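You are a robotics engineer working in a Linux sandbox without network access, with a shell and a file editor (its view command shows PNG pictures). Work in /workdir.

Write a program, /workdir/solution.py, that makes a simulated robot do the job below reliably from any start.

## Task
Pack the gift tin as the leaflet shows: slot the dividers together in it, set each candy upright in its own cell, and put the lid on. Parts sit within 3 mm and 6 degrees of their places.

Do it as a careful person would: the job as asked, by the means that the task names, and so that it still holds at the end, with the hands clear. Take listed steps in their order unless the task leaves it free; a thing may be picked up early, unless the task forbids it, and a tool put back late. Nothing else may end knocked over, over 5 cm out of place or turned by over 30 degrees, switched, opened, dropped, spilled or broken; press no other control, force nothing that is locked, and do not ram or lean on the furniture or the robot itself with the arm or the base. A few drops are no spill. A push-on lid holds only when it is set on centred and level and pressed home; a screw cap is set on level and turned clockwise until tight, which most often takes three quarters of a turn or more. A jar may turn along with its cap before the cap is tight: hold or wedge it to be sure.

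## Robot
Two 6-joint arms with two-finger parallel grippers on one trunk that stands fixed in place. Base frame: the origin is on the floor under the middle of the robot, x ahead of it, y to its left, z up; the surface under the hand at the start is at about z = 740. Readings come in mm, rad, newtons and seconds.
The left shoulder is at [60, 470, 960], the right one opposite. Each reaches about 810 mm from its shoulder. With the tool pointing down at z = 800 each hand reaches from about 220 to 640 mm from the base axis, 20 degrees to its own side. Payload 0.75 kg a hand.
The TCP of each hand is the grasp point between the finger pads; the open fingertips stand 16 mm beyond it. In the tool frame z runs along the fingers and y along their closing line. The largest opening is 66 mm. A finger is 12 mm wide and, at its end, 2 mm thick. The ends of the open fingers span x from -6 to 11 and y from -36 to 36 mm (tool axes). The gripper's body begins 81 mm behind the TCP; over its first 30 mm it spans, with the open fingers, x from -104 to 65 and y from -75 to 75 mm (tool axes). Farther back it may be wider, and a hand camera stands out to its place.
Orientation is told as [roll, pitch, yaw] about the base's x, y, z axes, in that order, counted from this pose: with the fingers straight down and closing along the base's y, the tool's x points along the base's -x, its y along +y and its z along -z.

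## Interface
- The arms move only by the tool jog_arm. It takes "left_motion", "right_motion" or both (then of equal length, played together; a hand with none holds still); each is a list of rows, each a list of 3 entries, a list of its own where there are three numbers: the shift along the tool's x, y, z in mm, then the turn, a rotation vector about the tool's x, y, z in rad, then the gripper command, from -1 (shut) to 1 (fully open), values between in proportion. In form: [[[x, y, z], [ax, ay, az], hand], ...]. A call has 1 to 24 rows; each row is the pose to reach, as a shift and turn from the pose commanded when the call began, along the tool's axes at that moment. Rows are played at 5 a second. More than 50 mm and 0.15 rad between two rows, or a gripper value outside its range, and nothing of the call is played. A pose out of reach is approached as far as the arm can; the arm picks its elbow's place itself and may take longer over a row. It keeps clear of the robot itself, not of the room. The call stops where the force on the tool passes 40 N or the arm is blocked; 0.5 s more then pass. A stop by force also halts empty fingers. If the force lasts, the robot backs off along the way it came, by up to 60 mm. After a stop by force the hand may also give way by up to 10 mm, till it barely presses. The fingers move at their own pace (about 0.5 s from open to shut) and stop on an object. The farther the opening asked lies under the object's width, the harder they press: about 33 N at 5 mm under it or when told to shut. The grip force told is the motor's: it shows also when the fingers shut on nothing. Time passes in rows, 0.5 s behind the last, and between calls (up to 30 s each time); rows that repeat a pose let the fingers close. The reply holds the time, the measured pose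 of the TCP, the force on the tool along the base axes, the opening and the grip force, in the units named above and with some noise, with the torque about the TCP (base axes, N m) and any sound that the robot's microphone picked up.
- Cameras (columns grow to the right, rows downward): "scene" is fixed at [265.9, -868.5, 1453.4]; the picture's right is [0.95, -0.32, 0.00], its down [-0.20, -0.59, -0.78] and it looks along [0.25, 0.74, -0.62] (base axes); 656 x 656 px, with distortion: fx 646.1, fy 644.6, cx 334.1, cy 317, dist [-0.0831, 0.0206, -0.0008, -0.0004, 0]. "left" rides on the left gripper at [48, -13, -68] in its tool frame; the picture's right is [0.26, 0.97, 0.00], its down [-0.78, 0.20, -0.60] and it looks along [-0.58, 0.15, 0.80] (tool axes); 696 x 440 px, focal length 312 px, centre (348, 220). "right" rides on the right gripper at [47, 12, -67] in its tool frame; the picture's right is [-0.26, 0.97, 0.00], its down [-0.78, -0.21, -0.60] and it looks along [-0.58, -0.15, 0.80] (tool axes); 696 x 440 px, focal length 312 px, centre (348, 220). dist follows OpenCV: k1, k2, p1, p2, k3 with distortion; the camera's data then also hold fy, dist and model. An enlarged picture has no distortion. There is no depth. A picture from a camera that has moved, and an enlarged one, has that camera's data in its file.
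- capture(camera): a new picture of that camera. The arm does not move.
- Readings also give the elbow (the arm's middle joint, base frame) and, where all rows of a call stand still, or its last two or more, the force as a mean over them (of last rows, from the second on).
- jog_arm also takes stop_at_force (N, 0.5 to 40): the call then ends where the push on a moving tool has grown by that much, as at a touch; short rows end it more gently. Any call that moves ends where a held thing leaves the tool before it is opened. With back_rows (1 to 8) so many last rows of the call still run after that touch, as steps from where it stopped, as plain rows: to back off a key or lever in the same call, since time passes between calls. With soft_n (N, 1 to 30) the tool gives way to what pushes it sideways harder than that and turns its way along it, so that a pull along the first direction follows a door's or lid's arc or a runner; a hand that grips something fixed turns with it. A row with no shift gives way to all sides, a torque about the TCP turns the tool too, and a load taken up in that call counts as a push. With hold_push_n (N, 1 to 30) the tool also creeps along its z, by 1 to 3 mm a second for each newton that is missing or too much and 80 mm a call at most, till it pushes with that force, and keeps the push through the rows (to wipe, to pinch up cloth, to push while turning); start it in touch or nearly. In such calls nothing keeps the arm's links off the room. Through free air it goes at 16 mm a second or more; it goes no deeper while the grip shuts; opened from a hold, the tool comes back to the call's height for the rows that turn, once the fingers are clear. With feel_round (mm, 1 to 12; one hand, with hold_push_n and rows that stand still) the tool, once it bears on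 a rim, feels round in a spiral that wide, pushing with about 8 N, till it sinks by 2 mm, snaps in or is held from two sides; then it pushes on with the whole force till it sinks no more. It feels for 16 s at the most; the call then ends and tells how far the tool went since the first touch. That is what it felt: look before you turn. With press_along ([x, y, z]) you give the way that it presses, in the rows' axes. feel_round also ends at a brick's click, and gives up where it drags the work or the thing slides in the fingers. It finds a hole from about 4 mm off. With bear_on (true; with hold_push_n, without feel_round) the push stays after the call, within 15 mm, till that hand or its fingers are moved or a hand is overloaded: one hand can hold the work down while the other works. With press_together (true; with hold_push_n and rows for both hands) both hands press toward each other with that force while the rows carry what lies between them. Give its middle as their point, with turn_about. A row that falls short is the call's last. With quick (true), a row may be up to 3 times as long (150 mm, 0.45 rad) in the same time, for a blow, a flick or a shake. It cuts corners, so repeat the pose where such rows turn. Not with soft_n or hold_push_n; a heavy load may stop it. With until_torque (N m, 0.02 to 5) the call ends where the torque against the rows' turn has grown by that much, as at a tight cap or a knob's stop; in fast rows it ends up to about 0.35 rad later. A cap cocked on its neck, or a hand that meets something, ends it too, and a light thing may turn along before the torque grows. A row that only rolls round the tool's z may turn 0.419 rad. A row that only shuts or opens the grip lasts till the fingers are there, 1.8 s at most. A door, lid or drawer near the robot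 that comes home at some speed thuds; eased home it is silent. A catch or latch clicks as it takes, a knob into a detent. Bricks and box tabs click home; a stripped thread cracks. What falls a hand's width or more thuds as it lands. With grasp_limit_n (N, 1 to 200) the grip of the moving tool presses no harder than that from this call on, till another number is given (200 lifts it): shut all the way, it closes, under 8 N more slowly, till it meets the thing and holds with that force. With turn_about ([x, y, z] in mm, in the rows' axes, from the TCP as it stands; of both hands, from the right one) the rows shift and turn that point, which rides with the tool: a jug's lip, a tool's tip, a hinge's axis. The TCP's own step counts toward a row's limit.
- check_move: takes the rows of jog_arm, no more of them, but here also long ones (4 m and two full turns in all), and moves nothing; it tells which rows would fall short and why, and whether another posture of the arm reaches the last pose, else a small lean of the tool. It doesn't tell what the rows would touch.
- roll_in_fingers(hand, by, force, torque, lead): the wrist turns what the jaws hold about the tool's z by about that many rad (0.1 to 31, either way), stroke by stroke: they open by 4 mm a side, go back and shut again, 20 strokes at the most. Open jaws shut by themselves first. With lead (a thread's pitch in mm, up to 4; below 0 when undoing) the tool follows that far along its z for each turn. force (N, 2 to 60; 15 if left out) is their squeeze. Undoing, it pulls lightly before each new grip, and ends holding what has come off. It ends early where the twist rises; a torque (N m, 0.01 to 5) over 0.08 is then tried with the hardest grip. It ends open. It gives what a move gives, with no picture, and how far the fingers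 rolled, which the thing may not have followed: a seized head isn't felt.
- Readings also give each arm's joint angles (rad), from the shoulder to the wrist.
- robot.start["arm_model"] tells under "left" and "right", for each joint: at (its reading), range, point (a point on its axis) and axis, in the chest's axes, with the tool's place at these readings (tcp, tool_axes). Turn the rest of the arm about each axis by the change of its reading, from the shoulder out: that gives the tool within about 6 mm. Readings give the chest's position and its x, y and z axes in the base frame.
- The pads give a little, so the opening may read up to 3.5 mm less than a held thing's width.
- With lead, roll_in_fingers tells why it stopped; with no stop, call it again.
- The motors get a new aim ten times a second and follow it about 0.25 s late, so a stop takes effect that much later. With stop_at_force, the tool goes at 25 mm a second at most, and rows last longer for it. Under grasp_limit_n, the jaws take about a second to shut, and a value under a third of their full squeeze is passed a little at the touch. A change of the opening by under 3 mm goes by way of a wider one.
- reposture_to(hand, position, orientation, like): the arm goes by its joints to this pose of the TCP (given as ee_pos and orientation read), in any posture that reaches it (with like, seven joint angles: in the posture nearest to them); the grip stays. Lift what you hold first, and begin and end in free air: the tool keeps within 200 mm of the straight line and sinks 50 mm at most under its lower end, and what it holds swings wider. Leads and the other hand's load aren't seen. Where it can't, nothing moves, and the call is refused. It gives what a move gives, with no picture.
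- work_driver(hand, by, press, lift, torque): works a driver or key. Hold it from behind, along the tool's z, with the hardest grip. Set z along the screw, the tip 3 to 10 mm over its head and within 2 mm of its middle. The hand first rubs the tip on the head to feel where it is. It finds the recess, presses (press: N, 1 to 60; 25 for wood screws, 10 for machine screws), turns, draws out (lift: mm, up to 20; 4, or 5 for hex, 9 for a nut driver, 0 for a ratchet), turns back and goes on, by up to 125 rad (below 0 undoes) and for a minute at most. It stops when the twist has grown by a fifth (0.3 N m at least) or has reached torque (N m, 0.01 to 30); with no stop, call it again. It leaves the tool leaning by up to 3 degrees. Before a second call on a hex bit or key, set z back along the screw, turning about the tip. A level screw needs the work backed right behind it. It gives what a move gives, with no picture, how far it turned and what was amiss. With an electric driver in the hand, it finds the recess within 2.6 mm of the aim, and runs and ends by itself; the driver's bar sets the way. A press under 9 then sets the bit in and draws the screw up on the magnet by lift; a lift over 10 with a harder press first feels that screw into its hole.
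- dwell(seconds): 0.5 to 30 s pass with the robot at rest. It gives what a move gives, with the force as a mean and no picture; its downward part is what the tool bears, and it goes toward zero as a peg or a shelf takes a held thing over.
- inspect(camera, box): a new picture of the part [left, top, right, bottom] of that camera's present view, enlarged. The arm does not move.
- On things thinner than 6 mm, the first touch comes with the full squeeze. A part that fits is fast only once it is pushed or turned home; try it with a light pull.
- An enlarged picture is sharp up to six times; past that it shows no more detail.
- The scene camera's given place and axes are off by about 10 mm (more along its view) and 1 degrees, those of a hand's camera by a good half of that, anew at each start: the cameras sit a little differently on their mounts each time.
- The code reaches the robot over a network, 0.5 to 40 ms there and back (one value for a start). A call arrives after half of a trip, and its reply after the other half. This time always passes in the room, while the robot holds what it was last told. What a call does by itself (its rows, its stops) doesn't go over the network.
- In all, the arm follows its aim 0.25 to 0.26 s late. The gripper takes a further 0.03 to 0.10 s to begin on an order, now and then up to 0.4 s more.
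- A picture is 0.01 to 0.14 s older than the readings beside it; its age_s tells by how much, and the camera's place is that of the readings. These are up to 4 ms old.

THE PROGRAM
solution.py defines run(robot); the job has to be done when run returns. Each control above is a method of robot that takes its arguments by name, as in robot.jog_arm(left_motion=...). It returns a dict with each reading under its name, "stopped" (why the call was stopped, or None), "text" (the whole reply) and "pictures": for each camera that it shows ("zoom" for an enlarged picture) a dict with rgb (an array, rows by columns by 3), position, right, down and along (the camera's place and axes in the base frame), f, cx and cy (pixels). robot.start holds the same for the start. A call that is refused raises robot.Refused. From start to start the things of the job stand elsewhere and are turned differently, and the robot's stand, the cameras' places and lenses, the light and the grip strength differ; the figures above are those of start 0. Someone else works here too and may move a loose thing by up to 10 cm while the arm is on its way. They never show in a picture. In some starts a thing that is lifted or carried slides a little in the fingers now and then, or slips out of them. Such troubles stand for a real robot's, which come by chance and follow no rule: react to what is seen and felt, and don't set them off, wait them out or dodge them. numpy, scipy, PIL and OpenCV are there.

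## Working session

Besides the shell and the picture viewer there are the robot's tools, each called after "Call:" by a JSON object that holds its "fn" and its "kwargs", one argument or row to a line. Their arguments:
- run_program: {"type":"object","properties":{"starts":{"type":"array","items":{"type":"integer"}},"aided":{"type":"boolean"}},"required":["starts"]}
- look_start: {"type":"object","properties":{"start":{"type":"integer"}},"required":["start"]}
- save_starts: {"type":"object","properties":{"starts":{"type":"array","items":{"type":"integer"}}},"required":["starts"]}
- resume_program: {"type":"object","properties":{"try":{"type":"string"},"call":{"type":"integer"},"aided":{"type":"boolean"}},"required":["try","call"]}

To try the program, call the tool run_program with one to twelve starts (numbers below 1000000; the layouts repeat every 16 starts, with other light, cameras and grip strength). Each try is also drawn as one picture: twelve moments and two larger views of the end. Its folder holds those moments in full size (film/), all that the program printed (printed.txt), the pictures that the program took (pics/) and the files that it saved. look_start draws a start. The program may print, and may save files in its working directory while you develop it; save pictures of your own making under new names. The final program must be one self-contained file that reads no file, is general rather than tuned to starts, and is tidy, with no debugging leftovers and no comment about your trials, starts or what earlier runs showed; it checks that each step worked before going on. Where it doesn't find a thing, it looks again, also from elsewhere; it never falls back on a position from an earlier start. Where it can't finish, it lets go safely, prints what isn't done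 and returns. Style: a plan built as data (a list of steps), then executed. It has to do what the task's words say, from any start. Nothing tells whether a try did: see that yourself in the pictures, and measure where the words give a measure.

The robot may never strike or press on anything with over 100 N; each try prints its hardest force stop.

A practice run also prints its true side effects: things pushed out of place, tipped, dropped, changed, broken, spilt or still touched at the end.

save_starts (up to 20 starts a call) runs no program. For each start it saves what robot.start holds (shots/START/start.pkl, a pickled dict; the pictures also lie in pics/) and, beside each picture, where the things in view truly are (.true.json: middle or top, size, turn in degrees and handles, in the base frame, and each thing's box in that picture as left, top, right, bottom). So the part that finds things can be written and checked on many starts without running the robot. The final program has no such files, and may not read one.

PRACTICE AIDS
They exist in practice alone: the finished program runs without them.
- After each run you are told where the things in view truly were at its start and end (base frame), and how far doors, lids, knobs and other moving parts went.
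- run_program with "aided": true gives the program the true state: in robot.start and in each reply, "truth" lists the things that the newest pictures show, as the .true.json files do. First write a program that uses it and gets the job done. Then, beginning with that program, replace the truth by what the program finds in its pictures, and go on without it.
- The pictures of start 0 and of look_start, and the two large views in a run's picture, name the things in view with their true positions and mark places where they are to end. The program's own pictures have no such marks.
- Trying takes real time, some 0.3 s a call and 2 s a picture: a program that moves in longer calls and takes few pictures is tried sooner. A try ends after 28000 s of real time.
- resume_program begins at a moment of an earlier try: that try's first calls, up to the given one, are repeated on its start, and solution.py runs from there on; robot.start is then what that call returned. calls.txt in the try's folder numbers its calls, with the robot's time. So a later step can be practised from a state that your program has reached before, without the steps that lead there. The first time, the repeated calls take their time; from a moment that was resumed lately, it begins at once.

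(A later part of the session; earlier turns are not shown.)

```bash
cd /workdir && cat src/p3_vision.py src/p4_parts.py
```

```text
# ------------------------------------------------------------------------------------ vision

def camera_pose(picture):
    u, _, vt = np.linalg.svd(np.column_stack([picture[k] for k in ('right', 'down', 'along')]))
    return frame(picture['position'], u @ vt)


def zoom_box(picture, points):
    """Part of a camera's view, of the same shape, that holds these points of its own frame."""
    size = np.array(picture['rgb'].shape[1::-1], float)
    pixels = picture['f'] * points[:, :2] / np.maximum(points[:, 2:], 1)
    pixels = np.clip(pixels + (picture['cx'], picture['cy']), 0, size)
    extent = size * np.clip((np.ptp(pixels, axis=0) / size).max(), 0.2, 1)
    low = np.clip((pixels.min(0) + pixels.max(0) - extent) / 2, 0, size - extent)
    return [int(v) for v in np.r_[low, low + extent]]


def redness(rgb):
    return (rgb[..., 0] - 2 * rgb[..., 1] + rgb[..., 2]) / (rgb.sum(-1) + 30)


def warmth(rgb):
    return (rgb[..., 0] - 1.2 * rgb[..., 1]) / 255


def yellowness(rgb):
    return (rgb[..., 1] - rgb[..., 2]) / (rgb.sum(-1) + 30)


def vividness(rgb):
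    return np.maximum(rgb[..., 0] - rgb[..., 1], rgb[..., 1] - rgb[..., 2]) / 255


def darkness(rgb):
    return -np.log(rgb.sum(-1) + 40)


def ramp(values, low, high):
    """-1 at low, 1 at high."""
    return np.clip(2 * (values - low) / (high - low) - 1, -1, 1)


class View:
    """A picture, the true pose of its camera and a mask of what is not hidden in it."""

    def __init__(self, picture, pose, joints):
        self.rgb = picture['rgb']
        self.pose, self.joints, self.f = pose, joints, float(picture['f'])
        self.centre = np.array([picture['cx'], picture['cy']]) - 0.5
        self.clear = np.pad(np.ones(np.subtract(self.rgb.shape[:2], 4), np.uint8), 2)

    def depth(self, points):
        return (points - self.pose[:3, 3]) @ self.pose[:3, 2]

    def pixels(self, points):
        local = (points - self.pose[:3, 3]) @ self.pose[:3, :3]
        return self.centre + self.f * local[..., :2] / np.maximum(local[..., 2:], 1)

    def colour(self, pixels):
        return cv2.remap(self.rgb.astype(np.float32), pixels.astype(np.float32), None, cv2.INTER_LINEAR,
                         borderMode=cv2.BORDER_REPLICATE)

    def shows(self, pixels):
        return cv2.remap(self.clear, pixels.astype(np.float32), None, cv2.INTER_NEAREST) > 0

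    def hide(self, points, margin):
        """Mask out the convex body that these points span."""
        points = points[self.depth(points) > 3]
        if len(points) > 2:
            pad = margin * self.f / self.depth(points).max()
            pixels = self.pixels(points)[:, None] + pad * corners((-1, 1), (-1, 1), [0])[:, :2]
            hull = cv2.convexHull(np.clip(pixels, -2e4, 2e4).reshape(-1, 2).astype(np.int32))
            cv2.fillConvexPoly(self.clear, hull, 0)

    def unmasked(self):
        view = copy.copy(self)
        view.clear = np.pad(np.ones(np.subtract(self.rgb.shape[:2], 4), np.uint8), 2)
        return view

    def without(self, parts, whole=False):
        """The same view with these parts masked out; if whole, with their hollows too."""
        view = copy.copy(self)
        view.clear = self.clear.copy()
        for part in parts:
            for piece in [part.hull()] if whole else part.opaque():
                view.hide(apply(part.pose, piece), margin=1.5 if part.packed else 6)
        return view

    def from_above(self, area, z, pitch):
        """The level plane at height z as a map (rows along y), and where it is in sight."""
        x, y = np.meshgrid(*(np.arange(low, high, pitch) for low, high in area))
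        pixels = self.pixels(np.dstack([x, y, np.full_like(x, z, float)]))
        return self.colour(pixels), self.shows(pixels)


def search(views, pattern, area, yaws, pitch):
    """Best pose of a pattern on an area of the table, and its score from -1 to 1.

    A pattern is a list of (height, feature, points, weight): at that height the feature,
    a function of the colour, is expected at these points.
    """
    half = math.ceil(max(norm(points, axis=1).max() for _, _, points, _ in pattern) / pitch)
    wide = [(low - half * pitch, high + half * pitch) for low, high in area]
    maps = {}
    for z, feature in {layer[:2] for layer in pattern}:
        planes = [view.from_above(wide, z, pitch) for view in views]
        total = sum(feature(rgb) * seen for rgb, seen in planes)
        count = sum(seen for _, seen in planes)
        mean = np.where(count > 0, total / np.maximum(count, 1), total.sum() / max(1, count.sum()))
        maps[z, feature] = cv2.GaussianBlur(mean.astype(np.float32), (0, 0), 0.7)
    found = []
    for yaw in yaws:
        kernels = {key: np.zeros((2 * half + 1,) * 2, np.float32) for key in maps}
        for z, feature, points, weight in pattern:
            cells = np.round(points @ spin(2, yaw)[:2, :2].T / pitch).astype(int) + half
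            np.add.at(kernels[z, feature], (cells[:, 1], cells[:, 0]), weight / len(cells))
        score = sum(cv2.matchTemplate(maps[key], kernels[key], cv2.TM_CCORR) for key in maps)
        _, top, _, (i, j) = cv2.minMaxLoc(score)
        found.append((top, area[0][0] + i * pitch, area[1][0] + j * pitch, yaw))
    top, x, y, yaw = max(found)
    return flat(x, y, TABLE, yaw), top / sum(abs(weight) for *_, weight in pattern)


def seek(view, pixels, normals, spans, feature, contrast):
    """Offset along each normal, within its span, at which the feature falls, and whether it does."""
    reach = math.ceil(spans.max())
    t = np.arange(-reach - 3, reach + 3.01, 0.5)
    path = pixels[:, None] + t[None, :, None] * normals[:, None]
    beside = normals[:, None, ::-1] * (1, -1)
    profile = sum(view.colour(path + k * beside) for k in (-1, 0, 1)) / 3
    values, rows = feature(profile), np.arange(len(pixels))
    away = abs(t[6:-6]) / spans[:, None]
    fall = (values[:, 3:-9] - values[:, 9:-3]) * (away <= 1)
    pick = (np.minimum(fall, 3 * contrast) * (1 - 0.5 * away ** 2) + 0.05 * fall).argmax(1)
    window = rows[:, None], pick[:, None] + np.arange(1, 12)
    found = (fall[rows, pick] > contrast) & view.shows(path)[window].all(1)
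    near = profile[window]
    level = np.einsum('nkc,nc->nk', near, near[:, 2] - near[:, 8])
    slope = level[:, :-2] - level[:, 2:]
    peak = slope[:, 1:-1].argmax(1) + 1
    a, b, c = (slope[rows, peak + k] for k in (-1, 0, 1))
    fine = np.clip(0.5 * (a - c) / np.minimum(a - 2 * b + c, -1e-6), -1, 1)
    return t[6:-6][pick] + 0.5 * (peak - 4 + fine), found


def strokes(segments, spacing=4.0):
    """Points, tangents and outward directions along (start, end, outward) segments."""
    rows = []
    for start, end, outward in segments:
        along = np.subtract(end, start)
        for share in np.linspace(0, 1, max(3, int(norm(along) / spacing))):
            rows.append((start + share * along, unit(along), outward))
    return np.array(rows, float).transpose(1, 0, 2)


@dataclass
class Fit:
    pose: np.ndarray
    information: np.ndarray     # about shifts and turns along the pose's own axes
    matched: int                # points of the outline that lie on an edge in the picture
    in_sight: int

    @property
    def share(self):
        return self.matched / max(1, self.in_sight)


def fit(views, guess, outline, spread, reaches):
    """Move a body until its outline lies on the edges in the pictures.

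    outline(view, pose) gives points, tangents and outward directions in the body's frame, the
    feature that falls across them and its least step.  spread is the uncertainty of the guess;
    reaches tell how far, in mm, edges are sought in each round.
    """
    pose, prior = guess, np.diag(1 / np.square(spread))
    for reach in reaches:
        marks = []
        for view in views:
            (points, tangents, outward), feature, contrast = outline(view, pose)
            if len(points) == 0:
                return Fit(pose, np.zeros((6, 6)), 0, 0)
            pixels = view.pixels(apply(pose, points))
            normals = unit(view.pixels(apply(pose, points + tangents)) - pixels)[:, ::-1] * (1, -1)
            side = ((view.pixels(apply(pose, points + outward)) - pixels) * normals).sum(1)
            normals *= np.sign(side)[:, None]
            shown = view.shows(pixels[None])[0]
            spans = np.clip(reach * view.f / np.maximum(view.depth(apply(pose, points)), 1), 2, 60)
            offsets, found = seek(view, pixels, normals, spans, feature, contrast)
            marks.append((view, points, pixels + offsets[:, None] * normals, normals, found, shown, spans / 4))
        found, in_sight, slack = (np.concatenate([m[k] for m in marks]) for k in (4, 5, 6))

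        def misses(motion):
            moved = pose @ nudge(motion)
            return np.concatenate([((view.pixels(apply(moved, points)) - edges) * normals).sum(1)
                                   for view, points, edges, normals, *_ in marks])

        for _ in range(4):
            miss, J = slopes(misses, np.zeros(6), POSE_STEPS)
            weights = found / (1 + (miss / slack) ** 2) ** 2 / (4 * slack) ** 2
            information = J.T @ (J * weights[:, None])
            pull = J.T @ (weights * miss) + prior @ twist(inv(guess) @ pose)
            pose = pose @ nudge(-np.linalg.solve(information + prior, pull))
    matched = int((found & (abs(miss) < 2 * slack)).sum())
    return Fit(pose, information, matched, int(in_sight.sum()))


def likeliest(views, poses, shifts, outline, count=1):
    """Those of the shifted poses at which the outline best parts its inside from its outside."""
    scores = np.zeros((len(poses), len(shifts)))
    for (k, pose), view in itertools.product(enumerate(poses), views):
        (points, _, outward), feature, contrast = outline(view, pose)
        if len(points):
            inner, outer = (view.pixels(apply(pose, shifts[:, None] + points + side * outward))
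                            for side in (-1.2, 1.2))
            step = feature(view.colour(inner)) - feature(view.colour(outer))
            scores[k] += (np.clip(step / contrast, -3, 3) * view.shows(inner) * view.shows(outer)).sum(1)
    ranking = np.argsort(-scores.ravel())[:count]
    return [poses[k // len(shifts)] @ frame(shifts[k % len(shifts)]) for k in ranking]


def best(fits):
    return max(fits, key=lambda result: result.matched)


def spread_of(shift, height, tilt, turn):
    return np.array([shift, shift, height, tilt * DEG, tilt * DEG, turn * DEG])


def around(T, reach):
    return [(T[k, 3] - reach, T[k, 3] + reach) for k in (0, 1)]


def ring(half_x, half_y):
    """Points round a rectangle."""
    t = np.linspace(-1, 1, 60)
    return np.vstack([np.column_stack(np.broadcast_arrays(*pair)) for s in (-1, 1)
                      for pair in ((t * half_x, s * half_y), (s * half_x, t * half_y))])


def walls():
    """For each side of a rectangular body: its axis, and a function for an edge along it."""
    for axis, sign in itertools.product((0, 1), (1, -1)):
        def edge(offset, z, half_length, outward, axis=axis, sign=sign):
            order = [axis, 1 - axis, 2]
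            return (np.array([sign * offset, -half_length, z])[order],
                    np.array([sign * offset, half_length, z])[order],
                    np.array([sign * outward, 0, 0])[order])
        yield axis, sign, edge


# ------------------------------------------------------------------------- shapes of the parts

# Each part's frame lies in the middle of its underside, with x along its length.
TIN, TIN_HEIGHT, TIN_WALL, TIN_FLOOR, GUIDE_HEIGHT = (91.0, 83.0), 42.0, 3.0, 3.0, 19.5
LID, LID_HEIGHT, LID_WINDOW, LID_SEAT = (94.6, 86.6), 13.2, (81.8, 73.8), 31.0
KNOB_RADIUS, KNOB_NECK, KNOB_TOP = 13.0, 7.9, 38.0
CELL = (176 / 3, 160 / 3)
DIVIDER_LENGTH, DIVIDER_HEIGHT = {'long divider': 174.0, 'short divider': 158.0}, 20.0
RACK, RACK_HEIGHT, RACK_FLOOR = (95.0, 75.0), 14.0, 6.0
RACK_SLOTS = [('long divider', -60), ('short divider', -20), ('long divider', 20), ('short divider', 60)]
TRAY, TRAY_HEIGHT, TRAY_FLOOR = 117.5, 9.0, 4.0
CANDIES = {'praline': 4, 'chocolate': 2, 'divinity': 2, 'truffle': 1}
CANDY_RADIUS, CANDY_HEIGHT, CUP_HEIGHT, CUP_MOUTH = 17.5, 29.5, 18.0, 16.0
PECAN, TRUFFLE = ((12.7, 7.8, 4.1), 1.84), ((14.7, 14.7, 13.8), 2)     # half axes, roundness
TIN_TOP = np.vstack([corners(*[(-side, 0, side) for side in TIN], [TIN_HEIGHT]),
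                     corners(*[(-side, 0, side) for side in CELL], [CANDY_HEIGHT])])
WORK_AREA, CANDY_AREA = ((230, 800), (-600, 500)), ((210, 800), (-650, 430))


def is_red(rgb):
    return ramp(redness(rgb), 0.04, 0.16)


def is_pale(rgb):
    return ramp(yellowness(rgb), 0.12, 0.0)


def is_golden(rgb):
    return ramp(yellowness(rgb), 0.0, 0.25)


def divider_pattern(kind, y=0):
    sign, half = 1 if kind == 'short divider' else -1, DIVIDER_LENGTH[kind] / 2 - 2
    along, beyond = np.linspace(-half, half, 170), np.r_[-half - 12:-half - 3, half + 4:half + 13]
    z = TABLE + RACK_FLOOR + DIVIDER_HEIGHT
    return [(z, is_golden, corners(along, (y - 0.6, y + 0.6), [0])[:, :2], sign),
            (z, is_golden, corners(along, (y - 4, y + 4), [0])[:, :2], -0.9 * sign),
            (z, is_golden, corners(beyond, [y], [0])[:, :2], -0.1 * sign)]


TIN_PATTERN = [(TABLE + 8, is_red, ring(89.5, 81.5), 1), (TABLE + 37, is_red, ring(89.5, 81.5), 1),
               (TABLE + 23, is_pale, np.vstack([ring(15, 15), ring(35, 30)]), 0.7)]
LID_PATTERN = [(TABLE + LID_HEIGHT, is_red, ring(88, 80), 1),
               (TABLE + LID_HEIGHT, is_red, np.vstack([ring(72, 64), ring(112, 104)]), -1)]
TRAY_PATTERN = [(TABLE + 7, is_pale, ring(113, 113), 1), (TABLE + 7, is_pale, ring(126, 126), -1)]
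LEAFLET_PATTERN = [(TABLE, is_pale, corners((6, 14), np.arange(-200, 201, 4), [0])[:, :2], 1),
                   (TABLE, is_pale, corners((-6, -14), np.arange(-200, 201, 4), [0])[:, :2], -1)]
SEARCHES = {'lid': (LID_PATTERN, WORK_AREA, np.arange(0, 180, 4) * DEG, 4),
            'tray': (TRAY_PATTERN, WORK_AREA, np.arange(0, 90, 3) * DEG, 4),
            'leaflet': (LEAFLET_PATTERN, ((600, 850), (-400, 300)), np.arange(-20, 21, 2) * DEG, 4)}
FOOTING = {'leaflet': frame(rotation=spin(1, 27 * DEG)) @ frame((50, 0, 0))}     # it leans back


def tin_outline(view, pose, inside=None):
    """Edges of the red walls, at the rim and on the white floor; inside masks the tin's contents."""
    eye, segments = (inv(pose) @ view.pose)[:3, 3], []
    for axis, sign, edge in walls():
        outer, length = TIN[axis], TIN[1 - axis] - 10
        from_outside = math.atan2(sign * eye[axis] - outer + 1, eye[2] - TIN_HEIGHT) / DEG
        segments += [edge(outer, TIN_HEIGHT, length, 1)] * (from_outside < 15)
        segments += [edge(outer - 1.9, TIN_HEIGHT, length, -1)] * (from_outside > -22)
        segments += [edge(outer - 2.9, TIN_FLOOR + 0.7, length, -1)] * (from_outside < -8)
    marks = strokes(segments)
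    on_rim = marks[0, :, 2] > TIN_HEIGHT / 2
    at_rim = marks[0] + (eye - marks[0]) * (TIN_HEIGHT - marks[0, :, 2:]) / (eye[2] - marks[0, :, 2:])
    in_sight = (abs(at_rim[:, :2]) < np.subtract(TIN, 4)).all(1)
    if inside:
        in_sight &= inside.shows(inside.pixels(apply(pose, marks[0]))[None])[0]
    return marks[:, on_rim | in_sight], redness, 0.05


def fit_fingers(view, tool, width):
    """Where the tool is in its own camera's picture, from the edges of the dark fingers."""
    edges = [((6.1, 3.0, TIP - 2.3), (11.5, 14.2, TIP - 28.6), (1, 0.3, 0)),
             ((3.7, 0.05, TIP), (-2.6, 0, TIP - 0.2), (0, -1, 0.3)),
             ((-5.3, 0.3, TIP - 3.4), (-23.5, 5.4, TIP - 53.6), (-1, -1, 0))]
    shift = np.array([[0, width / 2, 0], [0, width / 2, 0], [0, 0, 0]])
    marks = strokes([(edge + shift) * (1, sign, 1) for edge in edges for sign in (1, -1)], 1.5)
    view = view.unmasked()

    def outline(*_):
        return marks, darkness, 0.4

    guesses = likeliest([view], [tool], corners(*[np.arange(-20, 21, 2.0)] * 3), outline, 3)
    return best(fit([view], guess, outline, spread_of(6, 6, 1, 1), (3, 2, 1, 0.6)) for guess in guesses)


def lid_outline(view, pose):
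    """Edges of the red frame, round the outside and along the window, and the foot of the knob."""
    eye, segments = (inv(pose) @ view.pose)[:3, 3], []
    for axis, sign, edge in walls():
        near = sign * eye[axis] > LID[axis]
        segments += [edge(LID[axis], 0 if near else LID_HEIGHT - 0.2, LID[1 - axis] - 12, 1),
                     edge(LID_WINDOW[axis], LID_HEIGHT, LID_WINDOW[1 - axis] - 7, -1)]
    spokes = np.array([spin(2, math.atan2(eye[1], eye[0]) + angle * DEG)[:, 0] for angle in range(-60, 61, 10)])
    foot = [KNOB_NECK * spokes + (0, 0, LID_HEIGHT - 0.3), np.cross((0, 0, 1), spokes), spokes]
    return np.concatenate([strokes(segments), foot], 1), vividness, 0.1


def fit_lid(view, guess, reach):
    """A lid that lies level within reach mm of the guess."""
    steps = np.arange(-reach, reach + 0.1, 2)
    turns = [guess @ flat(0, 0, 0, yaw * DEG) for yaw in np.arange(-6, 6.1, 1.5)]
    rough = likeliest([view], turns, corners(steps, steps, [0]), lid_outline)
    return fit([view], rough[0], lid_outline, spread_of(4, 3, 1, 2), (8, 5, 3, 2, 1))


def divider_outline(kind):
    """The top edge of a divider, which is brighter and whiter or more golden than all round it."""
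    half, sign = DIVIDER_LENGTH[kind] / 2, 1 if kind == 'short divider' else -1
    sides = [((8 - half, y, DIVIDER_HEIGHT), (half - 8, y, DIVIDER_HEIGHT), (0, y, 0)) for y in (1, -1)]
    ends = [((x * half, -0.3, DIVIDER_HEIGHT), (x * half, 0.3, DIVIDER_HEIGHT), (x, 0, 0)) for x in (1, -1)]
    marks = np.concatenate([strokes(sides), strokes(ends, 0.1)], 1)

    def feature(rgb):
        return np.log(rgb[..., 1] + 20) + 3 * sign * (yellowness(rgb) - np.minimum(redness(rgb), 0.05))

    return lambda *_: (marks, feature, 0.08)


def fit_divider(views, guess, kind, along, across, height):
    """A divider whose place is known to within so many mm along it, across it and in height."""
    steps, outline = np.arange(-across, across + 0.1), divider_outline(kind)
    turns = [guess @ flat(0, 0, 0, yaw * DEG) for yaw in steps / 2]
    rough = likeliest(views, turns, corners(np.arange(-along, along + 0.1), steps, [0]), outline)
    spread = spread_of(3, height, 0.1, 2) * (0.01 + along / across, 1, 1, 1, 1, 1)
    return fit(views, rough[0], outline, spread, (3, 2, 1.2, 0.8))


def candy_outline(kind):
    """Silhouette of the pecan on a candy, or of as much of the truffle as its cup shows."""
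    axes, power = TRUFFLE if kind == 'truffle' else PECAN
    middle = np.array([0, 0, CANDY_HEIGHT - axes[2]])
    feature, contrast = {'truffle': (redness, 0.12), 'chocolate': (warmth, 0.02)}.get(kind, (redness, 0.035))

    def outline(view, pose):
        eye = (inv(pose) @ view.pose)[:3, 3]
        sight = unit(eye - middle)
        across, angles = unit(np.cross(sight, (1, 0.01, 0))), np.arange(0, 360, 6)[:, None] * DEG
        normals = np.cos(angles) * across + np.sin(angles) * np.cross(sight, across)
        spokes = normals * axes / norm(normals * axes, power, axis=1, keepdims=True)
        points = middle + axes * np.sign(spokes) * abs(spokes) ** (power - 1)
        at_rim = points + (eye - points) * (CUP_HEIGHT - points[:, 2:]) / (eye[2] - points[:, 2:])
        beyond = norm(at_rim[:, :2], axis=1) / CUP_MOUTH
        hidden = (points[:, 2] < CUP_HEIGHT) & (beyond > 1)
        at_rim[:, :2] /= beyond[:, None]
        points[hidden] = at_rim[hidden]
        return np.array([points, np.cross(sight, normals), normals]), feature, contrast
    return outline


def candy_kind(view, pose):
    """The sort of a candy, by the colour of its top and of the side of its dome that faces the camera."""
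    eye = (inv(pose) @ view.pose)[:3, 3]
    spokes = np.array([spin(2, math.atan2(eye[1], eye[0]) + angle * DEG)[:, 0] for angle in range(-70, 71, 10)])
    top, dome = (np.median(view.colour(view.pixels(apply(pose, spots))[None])[0], 0) for spots in
                 (corners((-6, -3, 0, 3, 6), (-3, 3), [28]), 13 * spokes + (0, 0, 21)))
    if redness(top) > 0.25:
        return 'truffle'
    if dome.sum() < 0.9 * top.sum():
        return 'chocolate'
    return 'praline' if yellowness(dome) > 0.1 else 'divinity'


def fit_candy(views, guess, kind, reach, turn):
    """A candy that stands within reach mm and turn degrees of the guess."""
    steps, outline = np.arange(-reach, reach + 0.1, 1.5), candy_outline(kind)
    turns = [0] if kind == 'truffle' else np.arange(-turn, turn + 1, 15) * DEG
    rough = likeliest(views, [guess @ flat(0, 0, 0, yaw) for yaw in turns], corners(steps, steps, [0]), outline)
    return fit(views, rough[0], outline, spread_of(3, 0.1, 0.1, 15), (2.5, 1.5, 1))


def identify(view, guess, reach):
    """The sort of the candy that stands within reach mm of the guess, and its fit."""
    fits = {kind: fit_candy([view], guess, kind, reach, 90) for kind in ('praline', 'chocolate', 'truffle')}
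    kind = candy_kind(view, best(fits.values()).pose)
    return kind, fits.get(kind, fits['praline'])


def red_spots(view, area):
    """Places of red or pecan-brown spots, the size of a candy's top."""
    pitch = 1.5
    rgb, seen = view.from_above(area, TABLE + 27, pitch)
    red = np.minimum(redness(rgb), 0.25)
    core = cv2.GaussianBlur(red, (0, 0), 3.5 / pitch)
    halo = cv2.circle(np.zeros((33, 33), np.uint8), (16, 16), 15, 1, 2)
    contrast = (core - cv2.dilate(core * seen, halo)) * cv2.erode(seen.astype(np.uint8), np.ones((15, 15)))
    peaks = (contrast > 0.045) & (contrast == cv2.dilate(contrast, np.ones((21, 21))))
    return [(area[0][0] + i * pitch, area[1][0] + j * pitch) for j, i in np.argwhere(peaks)]
```

```bash
cd /workdir && cat src/p5_calibration.py src/p6_world.py src/p6z_planner.py
```

```text
# ------------------------------------------------------------------------------- calibration

def whitener(information, floor):
    """Matrix that turns the error of a measured pose into standard deviations."""
    covariance = inv(information + np.diag([1e-6] * 3 + [1e-2] * 3)) + np.diag(np.square(floor))
    return np.linalg.cholesky(inv(covariance)).T


def finger_misfit(arm, camera, weigh, x):
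    return weigh @ twist(camera @ inv(arm.camera_mount(x)))


def tin_misfit(arm, q, tin, weigh, x):
    error = inv(arm.camera_at(q, x[:-3]) @ tin) @ flat(x[-3], x[-2], TABLE, x[-1])
    return weigh @ twist(error if error[0, 0] > 0 else HALF_TURN @ error)


class Calibration:
    """Least-squares fit of both arms' errors to their pictures of the tin and their fingers."""

    def __init__(self, arms):
        self.arms = arms
        self.places = []        # x, y and yaw of every place at which the tin was seen
        self.sightings = []     # (arm, place or None, function that gives the misfit)
        self.covariance = np.diag(np.tile(CALIBRATION_SPREAD, len(arms)) ** 2)

    def columns(self, arm):
        size = len(CALIBRATION_SPREAD)
        return np.arange(size) + size * self.arms.index(arm)

    def add_fingers(self, arm, view, seen):
        weigh = whitener(seen.information, spread_of(0.2, 0.2, 0.1, 0.1))
        self.sightings.append((arm, None, functools.partial(finger_misfit, arm, inv(seen.pose) @ view.pose, weigh)))
        self.solve()

    def add_tin(self, arm, view, seen):
        """Learn from a picture of the tin, at its last place or at a new one; returns that place."""
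        weigh = whitener(seen.information, spread_of(0.3, 0.3, 0.1, 0.1))
        misfit = functools.partial(tin_misfit, arm, view.joints, inv(view.pose) @ seen.pose, weigh)
        if not self.places or self.surprise(arm, misfit) > 7:
            self.places.append(np.array([*seen.pose[:2, 3], yaw_of(seen.pose)]))
        self.sightings.append((arm, len(self.places) - 1, misfit))
        self.solve()
        x, y, yaw = self.places[-1]
        return flat(x, y, TABLE, yaw)

    def surprise(self, arm, misfit):
        """By how many standard deviations a sighting misses the last place of the tin."""
        used = np.r_[self.columns(arm), -3, -2, -1]
        error, J = slopes(misfit, np.r_[arm.calibration, self.places[-1]], [1e-5] * len(used))
        return math.sqrt(error @ inv(np.eye(6) + J @ self.covariance[np.ix_(used, used)] @ J.T) @ error)

    def solve(self, rounds=3):
        known = len(self.arms) * len(CALIBRATION_SPREAD)
        x = np.concatenate([arm.calibration for arm in self.arms] + self.places)
        spread = np.r_[np.tile(CALIBRATION_SPREAD, len(self.arms)), [300, 300, 1] * len(self.places)]
        for _ in range(rounds):
            normal, pull = np.diag(spread ** -2.0), x / spread ** 2 * (np.arange(len(x)) < known)
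            for arm, place, misfit in self.sightings:
                used = self.columns(arm)
                if place is not None:
                    used = np.r_[used, known + 3 * place + np.arange(3)]
                error, J = slopes(misfit, x[used], spread[used] * 1e-4)
                weight = 1 / math.sqrt(1 + error @ error / 12)
                normal[np.ix_(used, used)] += weight * J.T @ J
                pull[used] += weight * J.T @ error
            x = x - np.linalg.solve(normal, pull)
        for arm in self.arms:
            arm.calibration = x[self.columns(arm)]
        self.places, self.covariance = list(x[known:].reshape(-1, 3)), inv(normal)

    def doubt(self, arm, T, tin):
        """How much a picture of the tin from this tool pose would teach."""
        q, used = arm.joints(T), self.columns(arm)
        seen = inv(tin) @ arm.camera_at(q)
        _, J = slopes(lambda x: twist(seen @ inv(arm.camera_at(q, x)) @ tin),
                      arm.calibration, CALIBRATION_SPREAD * 1e-4)
        J = J / spread_of(0.4, 0.6, 0.2, 0.15)[:, None]
        return np.linalg.slogdet(np.eye(6) + J @ self.covariance[np.ix_(used, used)] @ J.T)[1]


# --------------------------------------------------------------------- clearances and grips

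# The upright prisms that make up each thing: half length, half width, corner radius, top, wall.
SOLID = 999.0
SHAPES = {
    'tin': [(*TIN, 0, TIN_HEIGHT, TIN_WALL), (*TIN, 0, TIN_FLOOR, SOLID)],
    'lid': [(*LID, 0, LID_HEIGHT, SOLID), (*[KNOB_RADIUS] * 3, KNOB_TOP, SOLID)],
    'rack': [(*RACK, 0, RACK_HEIGHT, SOLID)],
    'tray': [(TRAY, TRAY, 0, TRAY_HEIGHT, 6), (TRAY, TRAY, 0, TRAY_FLOOR, SOLID)],
    'leaflet': [(50, 260, 0, 310, SOLID)],
    **{kind: [(length / 2, 1, 0, DIVIDER_HEIGHT, SOLID)] for kind, length in DIVIDER_LENGTH.items()},
    **{kind: [(*[CANDY_RADIUS] * 3, CUP_HEIGHT, SOLID), (14, 14, 14, CANDY_HEIGHT, SOLID)]
       for kind in CANDIES},
}


@dataclass(frozen=True)
class Handling:
    """How a kind of part is held."""
    sites: tuple        # points to pinch, each with the heading of the hand in degrees
    depth: float        # how far the fingertips reach past that point
    leans: tuple
    width: float        # of the part between the pads
    approach: float     # opening on the way down to it
    release: float      # opening to let it go
    squeeze: float      # N
    hover: float        # how far over the grip the fingers are clear of it


def all_round(height):
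    return tuple(((0, 0, height), heading) for heading in range(0, 360, 10))


WALL_SITES = tuple(((x * (TIN[0] - 1.5), y * (TIN[1] - 1.5), TIN_HEIGHT - 10), 90 * abs(x) + turn)
                   for x, y in ((1, 0), (-1, 0), (0, 1), (0, -1)) for turn in (0, 180))
EDGE_SITES = tuple(((0, 0, DIVIDER_HEIGHT - 4), heading) for heading in (0, 180))
HANDLING = {
    'tin': Handling(WALL_SITES, 12, range(-20, 31, 10), TIN_WALL, 30, 24, 200, 36),
    'lid': Handling(all_round(KNOB_TOP - 7), 9, range(0, 36, 5), 25, 46, 42, 200, 30),
    **{kind: Handling(EDGE_SITES, 5, range(-20, 26, 5), 2, 16, 12, 200, 24) for kind in DIVIDER_LENGTH},
    **{kind: Handling(all_round(17.5), 4.5, (*range(-20, 41, 10), 45, 50, 55), 32, 48, 37, 20, 30) for kind in CANDIES},
}


def bars(inner, outer, height):
    """The corners of the four sides of a rectangular frame."""
    return [np.vstack([edge(offset[axis], z, outer[1 - axis], 0)[:2] for z in (0, height) for offset in (inner, outer)])
            for axis, _, edge in walls()]


@dataclass(eq=False)
class Part:
    kind: str
    pose: np.ndarray
    place: np.ndarray = None    # where it belongs in the tin's frame, once it is there

    @property
    def packed(self):
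        return self.place is not None

    def hull(self):
        """Points on the edges of the part, in its own frame."""
        rings = []
        for half_x, half_y, radius, top, _ in SHAPES[self.kind]:
            outline = radius * unit(ring(1, 1)[::15]) if radius else ring(half_x, half_y)[::5]
            outline = np.vstack([outline, -outline])
            rings += [np.column_stack([outline, np.full(len(outline), z)]) for z in (0, top)]
        return np.vstack(rings)

    def surroundings(self):
        """Points round a candy, for an enlarged picture to take in."""
        return apply(self.pose, self.hull() * (1.7, 1.7, 1))

    def opaque(self):
        """The convex pieces of the part that hide what lies behind them."""
        if self.kind == 'tin':
            return bars(np.subtract(TIN, TIN_WALL), TIN, TIN_HEIGHT)
        if self.kind == 'lid':
            knob = corners(*[(-KNOB_RADIUS, KNOB_RADIUS)] * 2, (LID_HEIGHT, KNOB_TOP))
            return bars(LID_WINDOW, LID, LID_HEIGHT) + [knob]
        return [self.hull()]

    def margin(self, points, prism=0):
        """Horizontal distance of points from the part's outline, below zero inside it."""
        half_x, half_y, radius, *_ = SHAPES[self.kind][prism]
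        local = abs((points - self.pose[:3, 3]) @ self.pose[:3, :2]) + radius
        return outside(local[..., 0] - half_x, local[..., 1] - half_y) - radius

    def distance(self, points):
        heights, distances = (points - self.pose[:3, 3]) @ self.pose[:3, 2], []
        for prism, (*_, top, wall) in enumerate(SHAPES[self.kind]):
            side = self.margin(points, prism)
            distances.append(outside(np.maximum(side, -side - wall), heights - top))
        return np.min(distances, 0)

    def grips(self):
        """Tool poses, in the part's frame, at which it can be held."""
        handling = HANDLING[self.kind]
        return [frame(site, pointing_down(heading * DEG, lean * DEG)) @ frame((0, 0, handling.depth - TIP))
                for site, heading in handling.sites for lean in handling.leans]


def holds(arm, part):
    """Whether the shut fingers stand as far apart as this part keeps them."""
    return arm.width > 0.45 and abs(arm.width - HANDLING[part.kind].width) < 5


def centred(grip, kind):
    """The grip as it is once the pads have drawn the part into their middle."""
    part = inv(grip)
    if kind in DIVIDER_LENGTH:
        normal = part[:3, 1] * np.sign(part[1, 1])
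        part[:3, :3] = rotv(np.cross(normal, (0, 1, 0))) @ part[:3, :3]
    if kind != 'tin':
        part[1, 3] -= apply(part, HANDLING[kind].sites[0][0])[1]
    return inv(part)


def upright(T, grip):
    """The tool pose, turned about the wrist till the held part is level."""
    axes = (levelled(T @ inv(grip)) @ grip)[:3, :3]
    return frame(T[:3, 3] + HAND * (axes[:, 2] - T[:3, 2]), axes)


def clearance(points, parts):
    """Least distance of a set of points from the table and the parts, up to 30 mm."""
    points = points[points[:, 2] < TABLE + 300]
    low, high = points.min(0, initial=1e4), points.max(0, initial=-1e4)
    least = min(30, low[2] - TABLE)
    for part in parts:
        size = math.hypot(*SHAPES[part.kind][0][:2]) + 30
        if (low[:2] - size < part.pose[:2, 3]).all() and (part.pose[:2, 3] < high[:2] + size).all():
            least = min(least, part.distance(points).min())
    return least


def standing(pose, parts):
    """The pose at the height of what a candy there stands on."""
    for part in parts:
        floor = {'tray': TRAY_FLOOR, 'tin': TIN_FLOOR}.get(part.kind)
        if floor and part.margin(pose[:3, 3]) < 0:
            return levelled(pose, TABLE + floor)
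    return levelled(pose, TABLE)


def find_candies(views, others):
    """The upright candies besides the other parts, each measured in the nearest view that shows it well."""
    views = [view.without(p for p in others if p.packed or p.kind in ('tin', 'lid', 'leaflet')) for view in views]
    spots = [(norm(view.pose[:3, 3] - (x, y, TABLE)), flat(x, y, TABLE), view)
             for view in views for x, y in red_spots(view, CANDY_AREA)]
    found = []
    for distance, spot, view in sorted(spots, key=lambda entry: entry[0]):
        if distance < 480 and all(apart(spot, part.pose) > 31 for part in found):
            kind, seen = identify(view, standing(spot, others), 6)
            if seen.matched > 28 and clearance(raised(seen.pose, 25)[None, :3, 3], others) > 12:
                found.append(Part(kind, levelled(seen.pose)))
    return found


def find_rack(views, rack, dividers):
    """Correct the poses of the rack and of the dividers that are left in it."""
    slots = [(part.kind, inv(rack.pose) @ part.pose) for part in dividers]
    pattern = [layer for kind, slot in slots for layer in divider_pattern(kind, slot[1, 3])]
    area, turn = (WORK_AREA, 180) if len(slots) == len(RACK_SLOTS) else (around(rack.pose, 110), 30)
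    poses = [rack.pose, search(views, pattern, area, yaw_of(rack.pose) + np.arange(-turn, turn, 3) * DEG, 3)[0]]
    options = [(pose, [fit_divider(views, pose @ slot, kind, 2, 6, 2) for kind, slot in slots]) for pose in poses]
    rack.pose, fits = max(options, key=lambda option: sum(seen.matched for seen in option[1]))
    for part, (_, slot), seen in zip(dividers, slots, fits):
        LOG('   rack', part.kind, seen.matched, seen.share)
        part.pose = levelled(seen.pose, slot[2, 3] + TABLE) if seen.share > 0.4 else rack.pose @ slot


# ---------------------------------------------------------------------------------- planning

STEEP = 15      # degrees; a hand that leans farther forward sees too little to set a candy well


@dataclass
class Transfer:
    score: float
    arm: Arm
    part: Part
    grip: np.ndarray
    goal: np.ndarray
    place: np.ndarray = None    # the goal in the tin's frame, for parts that are packed
    origin: Part = None         # the part as it was before it was picked up


def ease(arm, T, opening, others, least_room):
    """How well a hand can work at a pose, by its room and its reach; -inf where it can't."""
    slack = min(arm.slack(T), arm.slack(raised(T, 60)))
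    room = clearance(apply(T, hand_points(opening)), others) if slack > 0.035 else -math.inf
    if room < least_room:
        return -math.inf
    return min(room, 4) + 12 * min(slack, 0.3) + 4 * min(arm.joints(T)[2], 1.1) - 6 * T[2, 2]


def approach_opening(part):
    handling = HANDLING[part.kind]
    return handling.release + 2 if part.packed else handling.approach


def turned(kind, goal):
    """All poses that come to the same for this kind of part."""
    return [goal @ flat(0, 0, 0, yaw * DEG) for yaw in range(0, 360, 30 if kind == 'truffle' else 180)]


def plan_transfer(arms, part, goals, parts, most_lean=60):
    """The easiest way to take a part to one of the goals in a single grip, or None."""
    others, handling = [other for other in parts if other is not part], HANDLING[part.kind]
    grips, chosen = [grip for grip in part.grips() if -grip[2, 0] < math.sin(most_lean * DEG)], None
    for arm, grip in itertools.product(arms, grips):
        picking = ease(arm, part.pose @ grip, approach_opening(part), others, -1.5 if part.packed else 1)
        picking += 12 * min(0, grip[2, 0]) * (part.kind in CANDIES)     # leaning forward spoils the view
        for goal in goals if picking > -math.inf else ():
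            score = picking + 1.5 * ease(arm, goal @ grip, handling.release, others, -0.2)
            if score > (chosen.score if chosen else -math.inf):
                chosen = Transfer(score, arm, part, grip, goal)
    return chosen


def strain(arm, pose, easy):
    """By how much a place lies beyond an arm's easy reach."""
    return max(0, apart(arm.base, pose) - easy)


def free_spots(candy, parts, picker, placer):
    """Free places for a candy among the other things, the handiest for the two arms first."""
    others = [other for other in parts if other is not candy]
    loose = np.float32([part.pose[:2, 3] for part in parts if part.kind != 'leaflet'])
    covered, spots = cv2.convexHull(loose), []
    for x, y in itertools.product(range(290, 620, 20), range(-420, 300, 20)):
        spot = standing(flat(x, y, TABLE), others)
        room = min(abs(part.margin(spot[:3, 3])) if part.kind == 'tray' else part.margin(spot[:3, 3])
                   for part in others)
        if room > 40 and cv2.pointPolygonTest(covered, (x, y), True) > -10:
            cost = strain(picker, spot, 560) + strain(placer, spot, 500) + 0.1 * apart(spot, candy.pose)
            spots.append((cost - min(room, 60), spot))
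    return [spot for _, spot in sorted(spots, key=lambda entry: entry[0])]


def plan_restaging(arms, candy, goals, parts, reserved=()):
    """A transfer of a candy to a free place from which a steep grip takes it on to one of the goals."""
    routes = [free_spots(candy, [*parts, *reserved], picker, placer) for picker in arms[::-1] for placer in arms[::-1]]
    others = [other for other in parts if other is not candy]
    for rank, spots in itertools.product(range(0, 12, 3), routes):
        if rank < len(spots):
            yaws = [spots[rank] @ flat(0, 0, 0, yaw * DEG) for yaw in range(0, 360, 60)]
            first = plan_transfer(arms, candy, yaws, parts)
            if first and (not goals or plan_transfer(arms, Part(candy.kind, first.goal), goals, others, STEEP)):
                return first
    return None


def plan_packing(arms, candidates, goals, parts):
    """The next transfer towards one of the goals; a candy goes by way of a free place for a steep grip."""
    def direct(most_lean):
        options = (plan_transfer(arms, part, goals, parts, most_lean) for part in candidates)
        return max(filter(None, options), key=lambda option: option.score, default=None)

    if candidates[0].kind not in CANDIES or candidates[0].packed:
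        return direct(60)
    detours = (plan_restaging(arms, candy, goals, parts) for candy in candidates)
    return direct(STEEP) or next(filter(None, detours), None) or direct(60)


def in_the_way(station, parts):
    """The loose candies that stand where the tin is to go."""
    return [part for part in parts if part.kind in CANDIES and not part.packed
            and Part('tin', station).margin(part.pose[:3, 3]) < CANDY_RADIUS + 14]


def stations(tin, arms, parts):
    """Places at which both arms can work in the tin, the handiest first."""
    fixed, hull = [p for p in parts if p is not tin and p.kind not in CANDIES], tin.hull()
    rated = [(sum(strain(arm, tin.pose, 560) for arm in arms) - 25, tin.pose)]
    for x, y, turn in itertools.product(range(340, 481, 10), range(-90, 91, 10), range(-30, 31, 10)):
        pose = flat(x, y, TABLE, yaw_of(tin.pose) + turn * DEG)
        points = apply(pose, hull)
        if points[:, 0].min() > WORK_AREA[0][0] + 20 and min(p.margin(points).min() for p in fixed) > 14:
            cost = sum(strain(arm, pose, 560) for arm in arms) + 8 * len(in_the_way(pose, parts))
            rated.append((cost + 0.03 * apart(pose, tin.pose) + 0.15 * abs(turn), pose))
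    return [pose for _, pose in sorted(rated, key=lambda entry: entry[0])]
```

```bash
cd /workdir && cat src/p7_job.py
```

```text
# ------------------------------------------------------------------------------ moving and seeing

# Rings of places from which an arm pictures the table: radius, bearings and height of the tool.
SCAN = ((250, (-15, 15, 45), 290), (400, (60, 40, 20, 0), 250), (520, (-8, 4, 16, 28, 40, 52), 190))


class Workcell:
    """Both arms and what they know of the things on the table."""

    def __init__(self, robot):
        self.robot = robot
        self.left, self.right = self.arms = [Arm(robot, side) for side in ('left', 'right')]
        self.calibration = Calibration(self.arms)
        self.tin, self.rack = Part('tin', flat(0, 0, TABLE)), Part('rack', flat(0, 0, TABLE))
        self.parts = [self.tin, self.rack] + [Part(kind, flat(0, y, TABLE + RACK_FLOOR)) for kind, y in RACK_SLOTS]
        self.surveyed = False
        self.held = None        # the transfer under way, with its grip as last measured

    def other(self, arm):
        return self.right if arm is self.left else self.left

    def nearest_arms(self, pose):
        return sorted(self.arms, key=lambda arm: apart(arm.base, pose))

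    def loose(self, *kinds):
        return [part for part in self.parts if part.kind in kinds and not part.packed]

    def contents(self):
        return [part for part in self.parts if part.packed]

    def carried_by(self, arm):
        return self.held.part if self.held and self.held.arm is arm else None

    def stance(self, arm, bearing, radius, height):
        """Tool pose at a radius from the shoulder; bearings count towards the other arm."""
        yaw = bearing * DEG * (1 if arm is self.right else -1)
        position = arm.base[:3, 3] + spin(2, yaw) @ (radius, 0, TABLE + height - arm.base[2, 3])
        return frame(position, pointing_down(yaw))

    def park(self, arm):
        home = self.stance(arm, -8, 280, 230)
        if apart(arm.tool, home) > 40:
            self.travel(arm, home)

    def travel(self, arm, goal):
        """Go up, over whatever is in between and down to a pose; a held part stays level."""
        load, points = self.carried_by(arm), hand_points(arm.opening)
        start, end = arm.q, arm.joints(goal)
        count = math.ceil(max(norm(gap(goal, arm.tool)[:3]) / 15, abs(end - start).max() / 0.06, 1))
        poses = [arm.tool_at(start + (end - start) * k / count) for k in range(count + 1)]
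        if load:
            points = np.vstack([points, apply(inv(self.held.grip), load.hull())])
            poses = [upright(T, self.held.grip) for T in poses]
        others = [part for part in self.parts if part is not load and self.surveyed]
        floor = TABLE + (70 if not others or load and load.kind in DIVIDER_LENGTH else 50)
        for T in poses:
            body = apply(T, points)
            low = body[:, 2].min()
            while floor < TABLE + 200 and clearance(body + (0, 0, max(0, floor - low)), others) < 12:
                floor = max(floor, low) + 3
        poses = [raised(T, max(0, floor - apply(T, points)[:, 2].min())) for T in poses]
        arm.through([poses[0], *poses[::2], poses[-1], poses[-1], goal])

    def viewpoints(self, arm, target, distances):
        """Tool poses from which the camera has a point in clear view."""
        poses, hand = [], hand_points(FULL_OPENING)
        for turn, lean, sway, distance in itertools.product(
                range(-150, 151, 30), (-25, -10, 10, 25), (-20, 0, 20), distances):
            axes = pointing_down(arm.bearing(target) + turn * DEG, lean * DEG, sway * DEG)
            T = frame(target - axes @ apply(arm.camera_mount(), np.array([0, -0.16, 1]) * distance), axes)
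            body = apply(T, hand)
            if arm.slack(T) > 0.1 and body[:, 2].min() > TABLE + 70 and body[:, 0].max() < 690:
                poses.append(T)
        return poses

    def go_for_view(self, arm, poses, costs):
        if not poses:
            raise Trouble(f'the {arm.side} camera cannot get a good view')
        self.park(self.other(arm))
        self.travel(arm, poses[np.argmin(costs)])

    def overview(self, arm, near, points):
        """Take a picture of all these points from a pose that is much like the given one."""
        heading, leans = -unit(near[:3, 0] * (1, 1, 0)), [0] if self.carried_by(arm) else range(-40, 21, 5)
        poses = [frame(near[:3, 3] - back * heading + (0, 0, up), near[:3, :3] @ spin(1, -lean * DEG))
                 for back in range(-60, 181, 15) for up in range(80, 181, 20) for lean in leans]
        poses = [T for T in poses if arm.slack(T) > 0.05]
        framed, clear = arm.sees(poses, points)
        detours = np.array([norm(arm.joints(T) - arm.joints(near)) for T in poses])
        self.go_for_view(arm, poses, detours - 8 * framed - 2 * np.minimum(clear, 0.6))
        return arm.look()

    def top_view(self, arm, points, distances):
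        """Take an enlarged picture of these points, from as straight above them as may be."""
        arm.opening, target = FULL_OPENING, points.mean(0)
        poses = self.viewpoints(arm, target, distances)
        sights = np.array([(T @ arm.camera_mount())[:3, 3] - target for T in poses]).reshape(-1, 3)
        detours = np.array([norm(arm.joints(T) - arm.q) for T in poses])
        self.go_for_view(arm, poses, 0.3 * detours + norm(sights[:, :2], axis=1) / 40 + sights[:, 2] / 200
                         - 15 * arm.sees(poses, points)[1])
        return arm.look(target + 1.12 * (points - target))

    # the survey

    def measure_fingers(self, arm):
        for opening in (28.0, FULL_OPENING):
            arm.set_opening(opening)
            view = arm.look()
            seen = fit_fingers(view, arm.tool, arm.width)
            if seen.share > 0.7:
                self.calibration.add_fingers(arm, view, seen)

    def scan(self, offset=0):
        """Pictures of the whole table, each with the arm that took it; offset varies their places."""
        shots = []
        for arm in self.arms:
            self.park(self.other(arm))
            for radius, bearings, height in SCAN:
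                for bearing in bearings:
                    self.travel(arm, self.stance(arm, bearing + offset, radius, height - 6 * abs(offset)))
                    shots.append((arm, arm.look()))
        return shots

    def move_tin(self, pose):
        """Note a new pose of the tin; what is packed goes along."""
        pose = pose if (inv(self.tin.pose) @ pose)[0, 0] > 0 else pose @ HALF_TURN
        for part in self.contents():
            part.pose = pose @ inv(self.tin.pose) @ part.pose
        self.tin.pose = pose

    def find_tin(self, view):
        """The tin in a picture that shows all of it, wherever it may have gone."""
        yaws = yaw_of(self.tin.pose) + np.arange(-44, 45, 4) * DEG
        guesses = [self.tin.pose, search([view], TIN_PATTERN, around(self.tin.pose, 130), yaws, 4)[0]]
        if not self.calibration.places:
            guesses.append(guesses[1] @ flat(0, 0, 0, 90 * DEG))
        return best(fit([view], guess, tin_outline, spread_of(15, 15, 4, 4), (24, 16, 10, 6, 4, 2, 1.5))
                    for guess in guesses)

    def calibrate(self, arm, count):
        """Learn an arm's errors from the views of the tin that teach the most."""
        arm.opening = FULL_OPENING
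        for _ in range(count):
            poses = self.viewpoints(arm, raised(self.tin.pose, 20)[:3, 3], (230, 310, 390))
            if not poses:
                return
            self.go_for_view(arm, poses, [-self.calibration.doubt(arm, T, self.tin.pose) for T in poses])
            view = arm.look()
            seen = self.find_tin(view)
            LOG('   calib', arm.side, seen.matched, seen.share)
            if seen.share > 0.72 and seen.matched > 100:
                self.move_tin(self.calibration.add_tin(arm, view, seen))

    def find_parts(self, shots):
        """Rebuild the list of loose things from pictures of the whole table."""
        for arm, view in shots:
            view.pose = arm.camera_at(view.joints)
        views = [view for _, view in shots]
        beside_tin = [view.without([self.tin], whole=True) for view in views]
        dividers = self.loose(*DIVIDER_LENGTH)
        if dividers:
            find_rack(beside_tin, self.rack, dividers)
        self.parts = [self.tin, self.rack, *dividers, *self.contents()]
        for kind, pattern in SEARCHES.items():
            if all(part.kind != kind for part in self.parts):
                self.parts.append(Part(kind, search(beside_tin, *pattern)[0] @ FOOTING.get(kind, np.eye(4))))
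        self.parts += find_candies(views, self.parts)
        self.surveyed = True

    def miscounted(self):
        return any(sum(part.kind == kind for part in self.parts) != count for kind, count in CANDIES.items())

    def confirm(self, candy):
        """Look closely at a loose candy: correct its sort and pose, or strike it off."""
        for arm in self.nearest_arms(candy.pose):
            if self.viewpoints(arm, candy.pose[:3, 3], (200, 260)):
                view = self.top_view(arm, candy.surroundings(), (200, 260))
                kind, seen = identify(view, candy.pose, 12)
                LOG('   confirm', candy.kind, candy.pose[:2, 3], kind, seen.share)
                candy.kind, candy.pose = kind, levelled(seen.pose)
                if seen.share < 0.6:
                    self.parts.remove(candy)
                return

    def take_stock(self, shots):
        """Find the loose things; while the candies don't add up, look closer and from elsewhere."""
        for offset in (6, -4, None):
            self.find_parts(shots)
            for candy in self.loose(*CANDIES) if self.miscounted() else ():
                self.confirm(candy)
            STOCK(self)
            if not self.miscounted() or offset is None:
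                return
            shots = shots + self.scan(offset)

    def survey(self):
        for arm in self.arms:
            arm.anchor()
            self.measure_fingers(arm)
        shots = self.scan()
        found = [search([view], TIN_PATTERN, WORK_AREA, np.arange(0, 180, 6) * DEG, 6) for _, view in shots]
        self.tin.pose = max(found, key=lambda entry: entry[1])[0]
        for arm in self.nearest_arms(self.tin.pose):
            self.calibrate(arm, 6)
            for view in (view for taker, view in shots if taker is arm):
                view.pose = arm.camera_at(view.joints)
                seen = fit([view], self.tin.pose, tin_outline, spread_of(8, 8, 2, 2), (12, 8, 4, 2, 1.5))
                if seen.share > 0.8 and seen.matched > 100:
                    self.move_tin(self.calibration.add_tin(arm, view, seen))
        if not self.calibration.places:
            raise TinMissing('the tin is not in sight')
        self.take_stock(shots)

    # close looks

    def sight_tin(self, view, doubt):
        """Correct the tin's pose from a picture, given how far off it may be; tells whether it is seen."""
        if self.held:
            self.held.part.pose = self.held.arm.tool @ inv(self.held.grip)
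            view = view.without([self.held.part])
        outline = functools.partial(tin_outline, inside=view.without(self.contents()))
        seen = fit([view], levelled(self.tin.pose, TABLE), outline, doubt * spread_of(4, 2, 0.8, 1.5),
                   (8 * doubt, 5 * doubt, 4, 3, 2, 1.5))
        FIT('tin', seen, levelled(self.tin.pose, TABLE))
        if seen.share > 0.6 and seen.matched > 20:
            self.move_tin(seen.pose)
        return seen.share > 0.6

    def behold_tin(self, arm, near):
        """Correct the tin's pose from a picture of all of it, taken in a posture like this one."""
        if not self.sight_tin(self.overview(arm, near, apply(self.tin.pose, self.tin.hull() * (0.9, 0.9, 1))), 2):
            raise TinMissing('the tin is not where it was')

    def sight(self, part, view):
        """Correct the pose of a part from a close picture; tells whether it is seen."""
        if part is self.tin:
            return self.sight_tin(view, 1.5)
        if part.kind in CANDIES:
            seen = fit_candy([view], part.pose if part.packed else standing(part.pose, self.parts), part.kind, 12, 30)
        elif part.kind in DIVIDER_LENGTH and part.packed:
            seen = fit_divider([view], self.tin.pose @ part.place, part.kind, 0, 8, 0.3)
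        elif part.kind in DIVIDER_LENGTH:
            seen = fit_divider([view], part.pose, part.kind, 10, 10, 2)
        elif part.packed:
            seen = fit([view], part.pose, lid_outline, spread_of(3, 4, 3, 2), (10, 6, 4, 2, 1))
        else:
            seen = fit_lid(view, part.pose, 20)
        FIT(part.kind, seen, part.pose)
        if seen.share < 0.55 or seen.matched < 25:
            return False
        part.pose = seen.pose if part.packed else levelled(seen.pose)
        return True

    def sight_held(self):
        """Correct the grip from a picture of the part in the hand."""
        arm, part = self.held.arm, self.held.part
        part.pose = arm.tool @ inv(self.held.grip)
        if part.kind in CANDIES:
            view = arm.look(apply(part.pose, part.hull() * 1.3)).unmasked()
            seen = fit_candy([view], part.pose, part.kind, 6, 15)
        else:
            seen = fit([arm.look()], part.pose, lid_outline, spread_of(2, 3, 3, 3), (12, 8, 5, 3, 2, 1))
        FIT('held', seen, part.pose)
        if seen.share > 0.5:
            part.pose = seen.pose
            self.held.grip = inv(part.pose) @ arm.tool

    def audit(self, arm, parts):
        """Measure packed parts against the tin, from above; those that no view shows are struck off."""
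        for taker, distances in ((arm, (270, 320)), (self.other(arm), (270, 320)), (arm, (220,))):
            view = self.top_view(taker, apply(self.tin.pose, TIN_TOP), distances)
            if not self.sight_tin(view, 2):
                raise TinMissing('the tin is not where it was')
            parts = [part for part in parts
                     if not self.sight(part, taker.look(part.surroundings()) if part.kind in CANDIES else view)]
            if not parts:
                return
        self.parts = [part for part in self.parts if part not in parts]
        raise Trouble(f'the {parts[0].kind} is not in its place in the tin')

    def offset(self, part, place):
        """Shift and turn of a part from a place in the tin, in the axes of that place."""
        T = inv(self.tin.pose @ place) @ part.pose
        return twist(T if T[0, 0] > 0 else T @ HALF_TURN)

    def sits(self, part, strict):
        """Whether a packed part is at its place; if strict, with a margin for errors of measuring."""
        offset = self.offset(part, part.place)
        LOG('   sits', part.kind, offset * (1, 1, 1, 57, 57, 57))
        if part.kind == 'lid':
            return offset[2] < 4.5 and norm(offset[3:5]) < 2.2 * DEG
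        shift, turn = (2.2, 4) if strict and part.kind in CANDIES else (2.9, 5.5)
        turn = {'long divider': 1.5, 'short divider': 3, 'truffle': 360}.get(part.kind, turn)
        return norm(offset[:2]) < shift and abs(offset[5]) < turn * DEG
```

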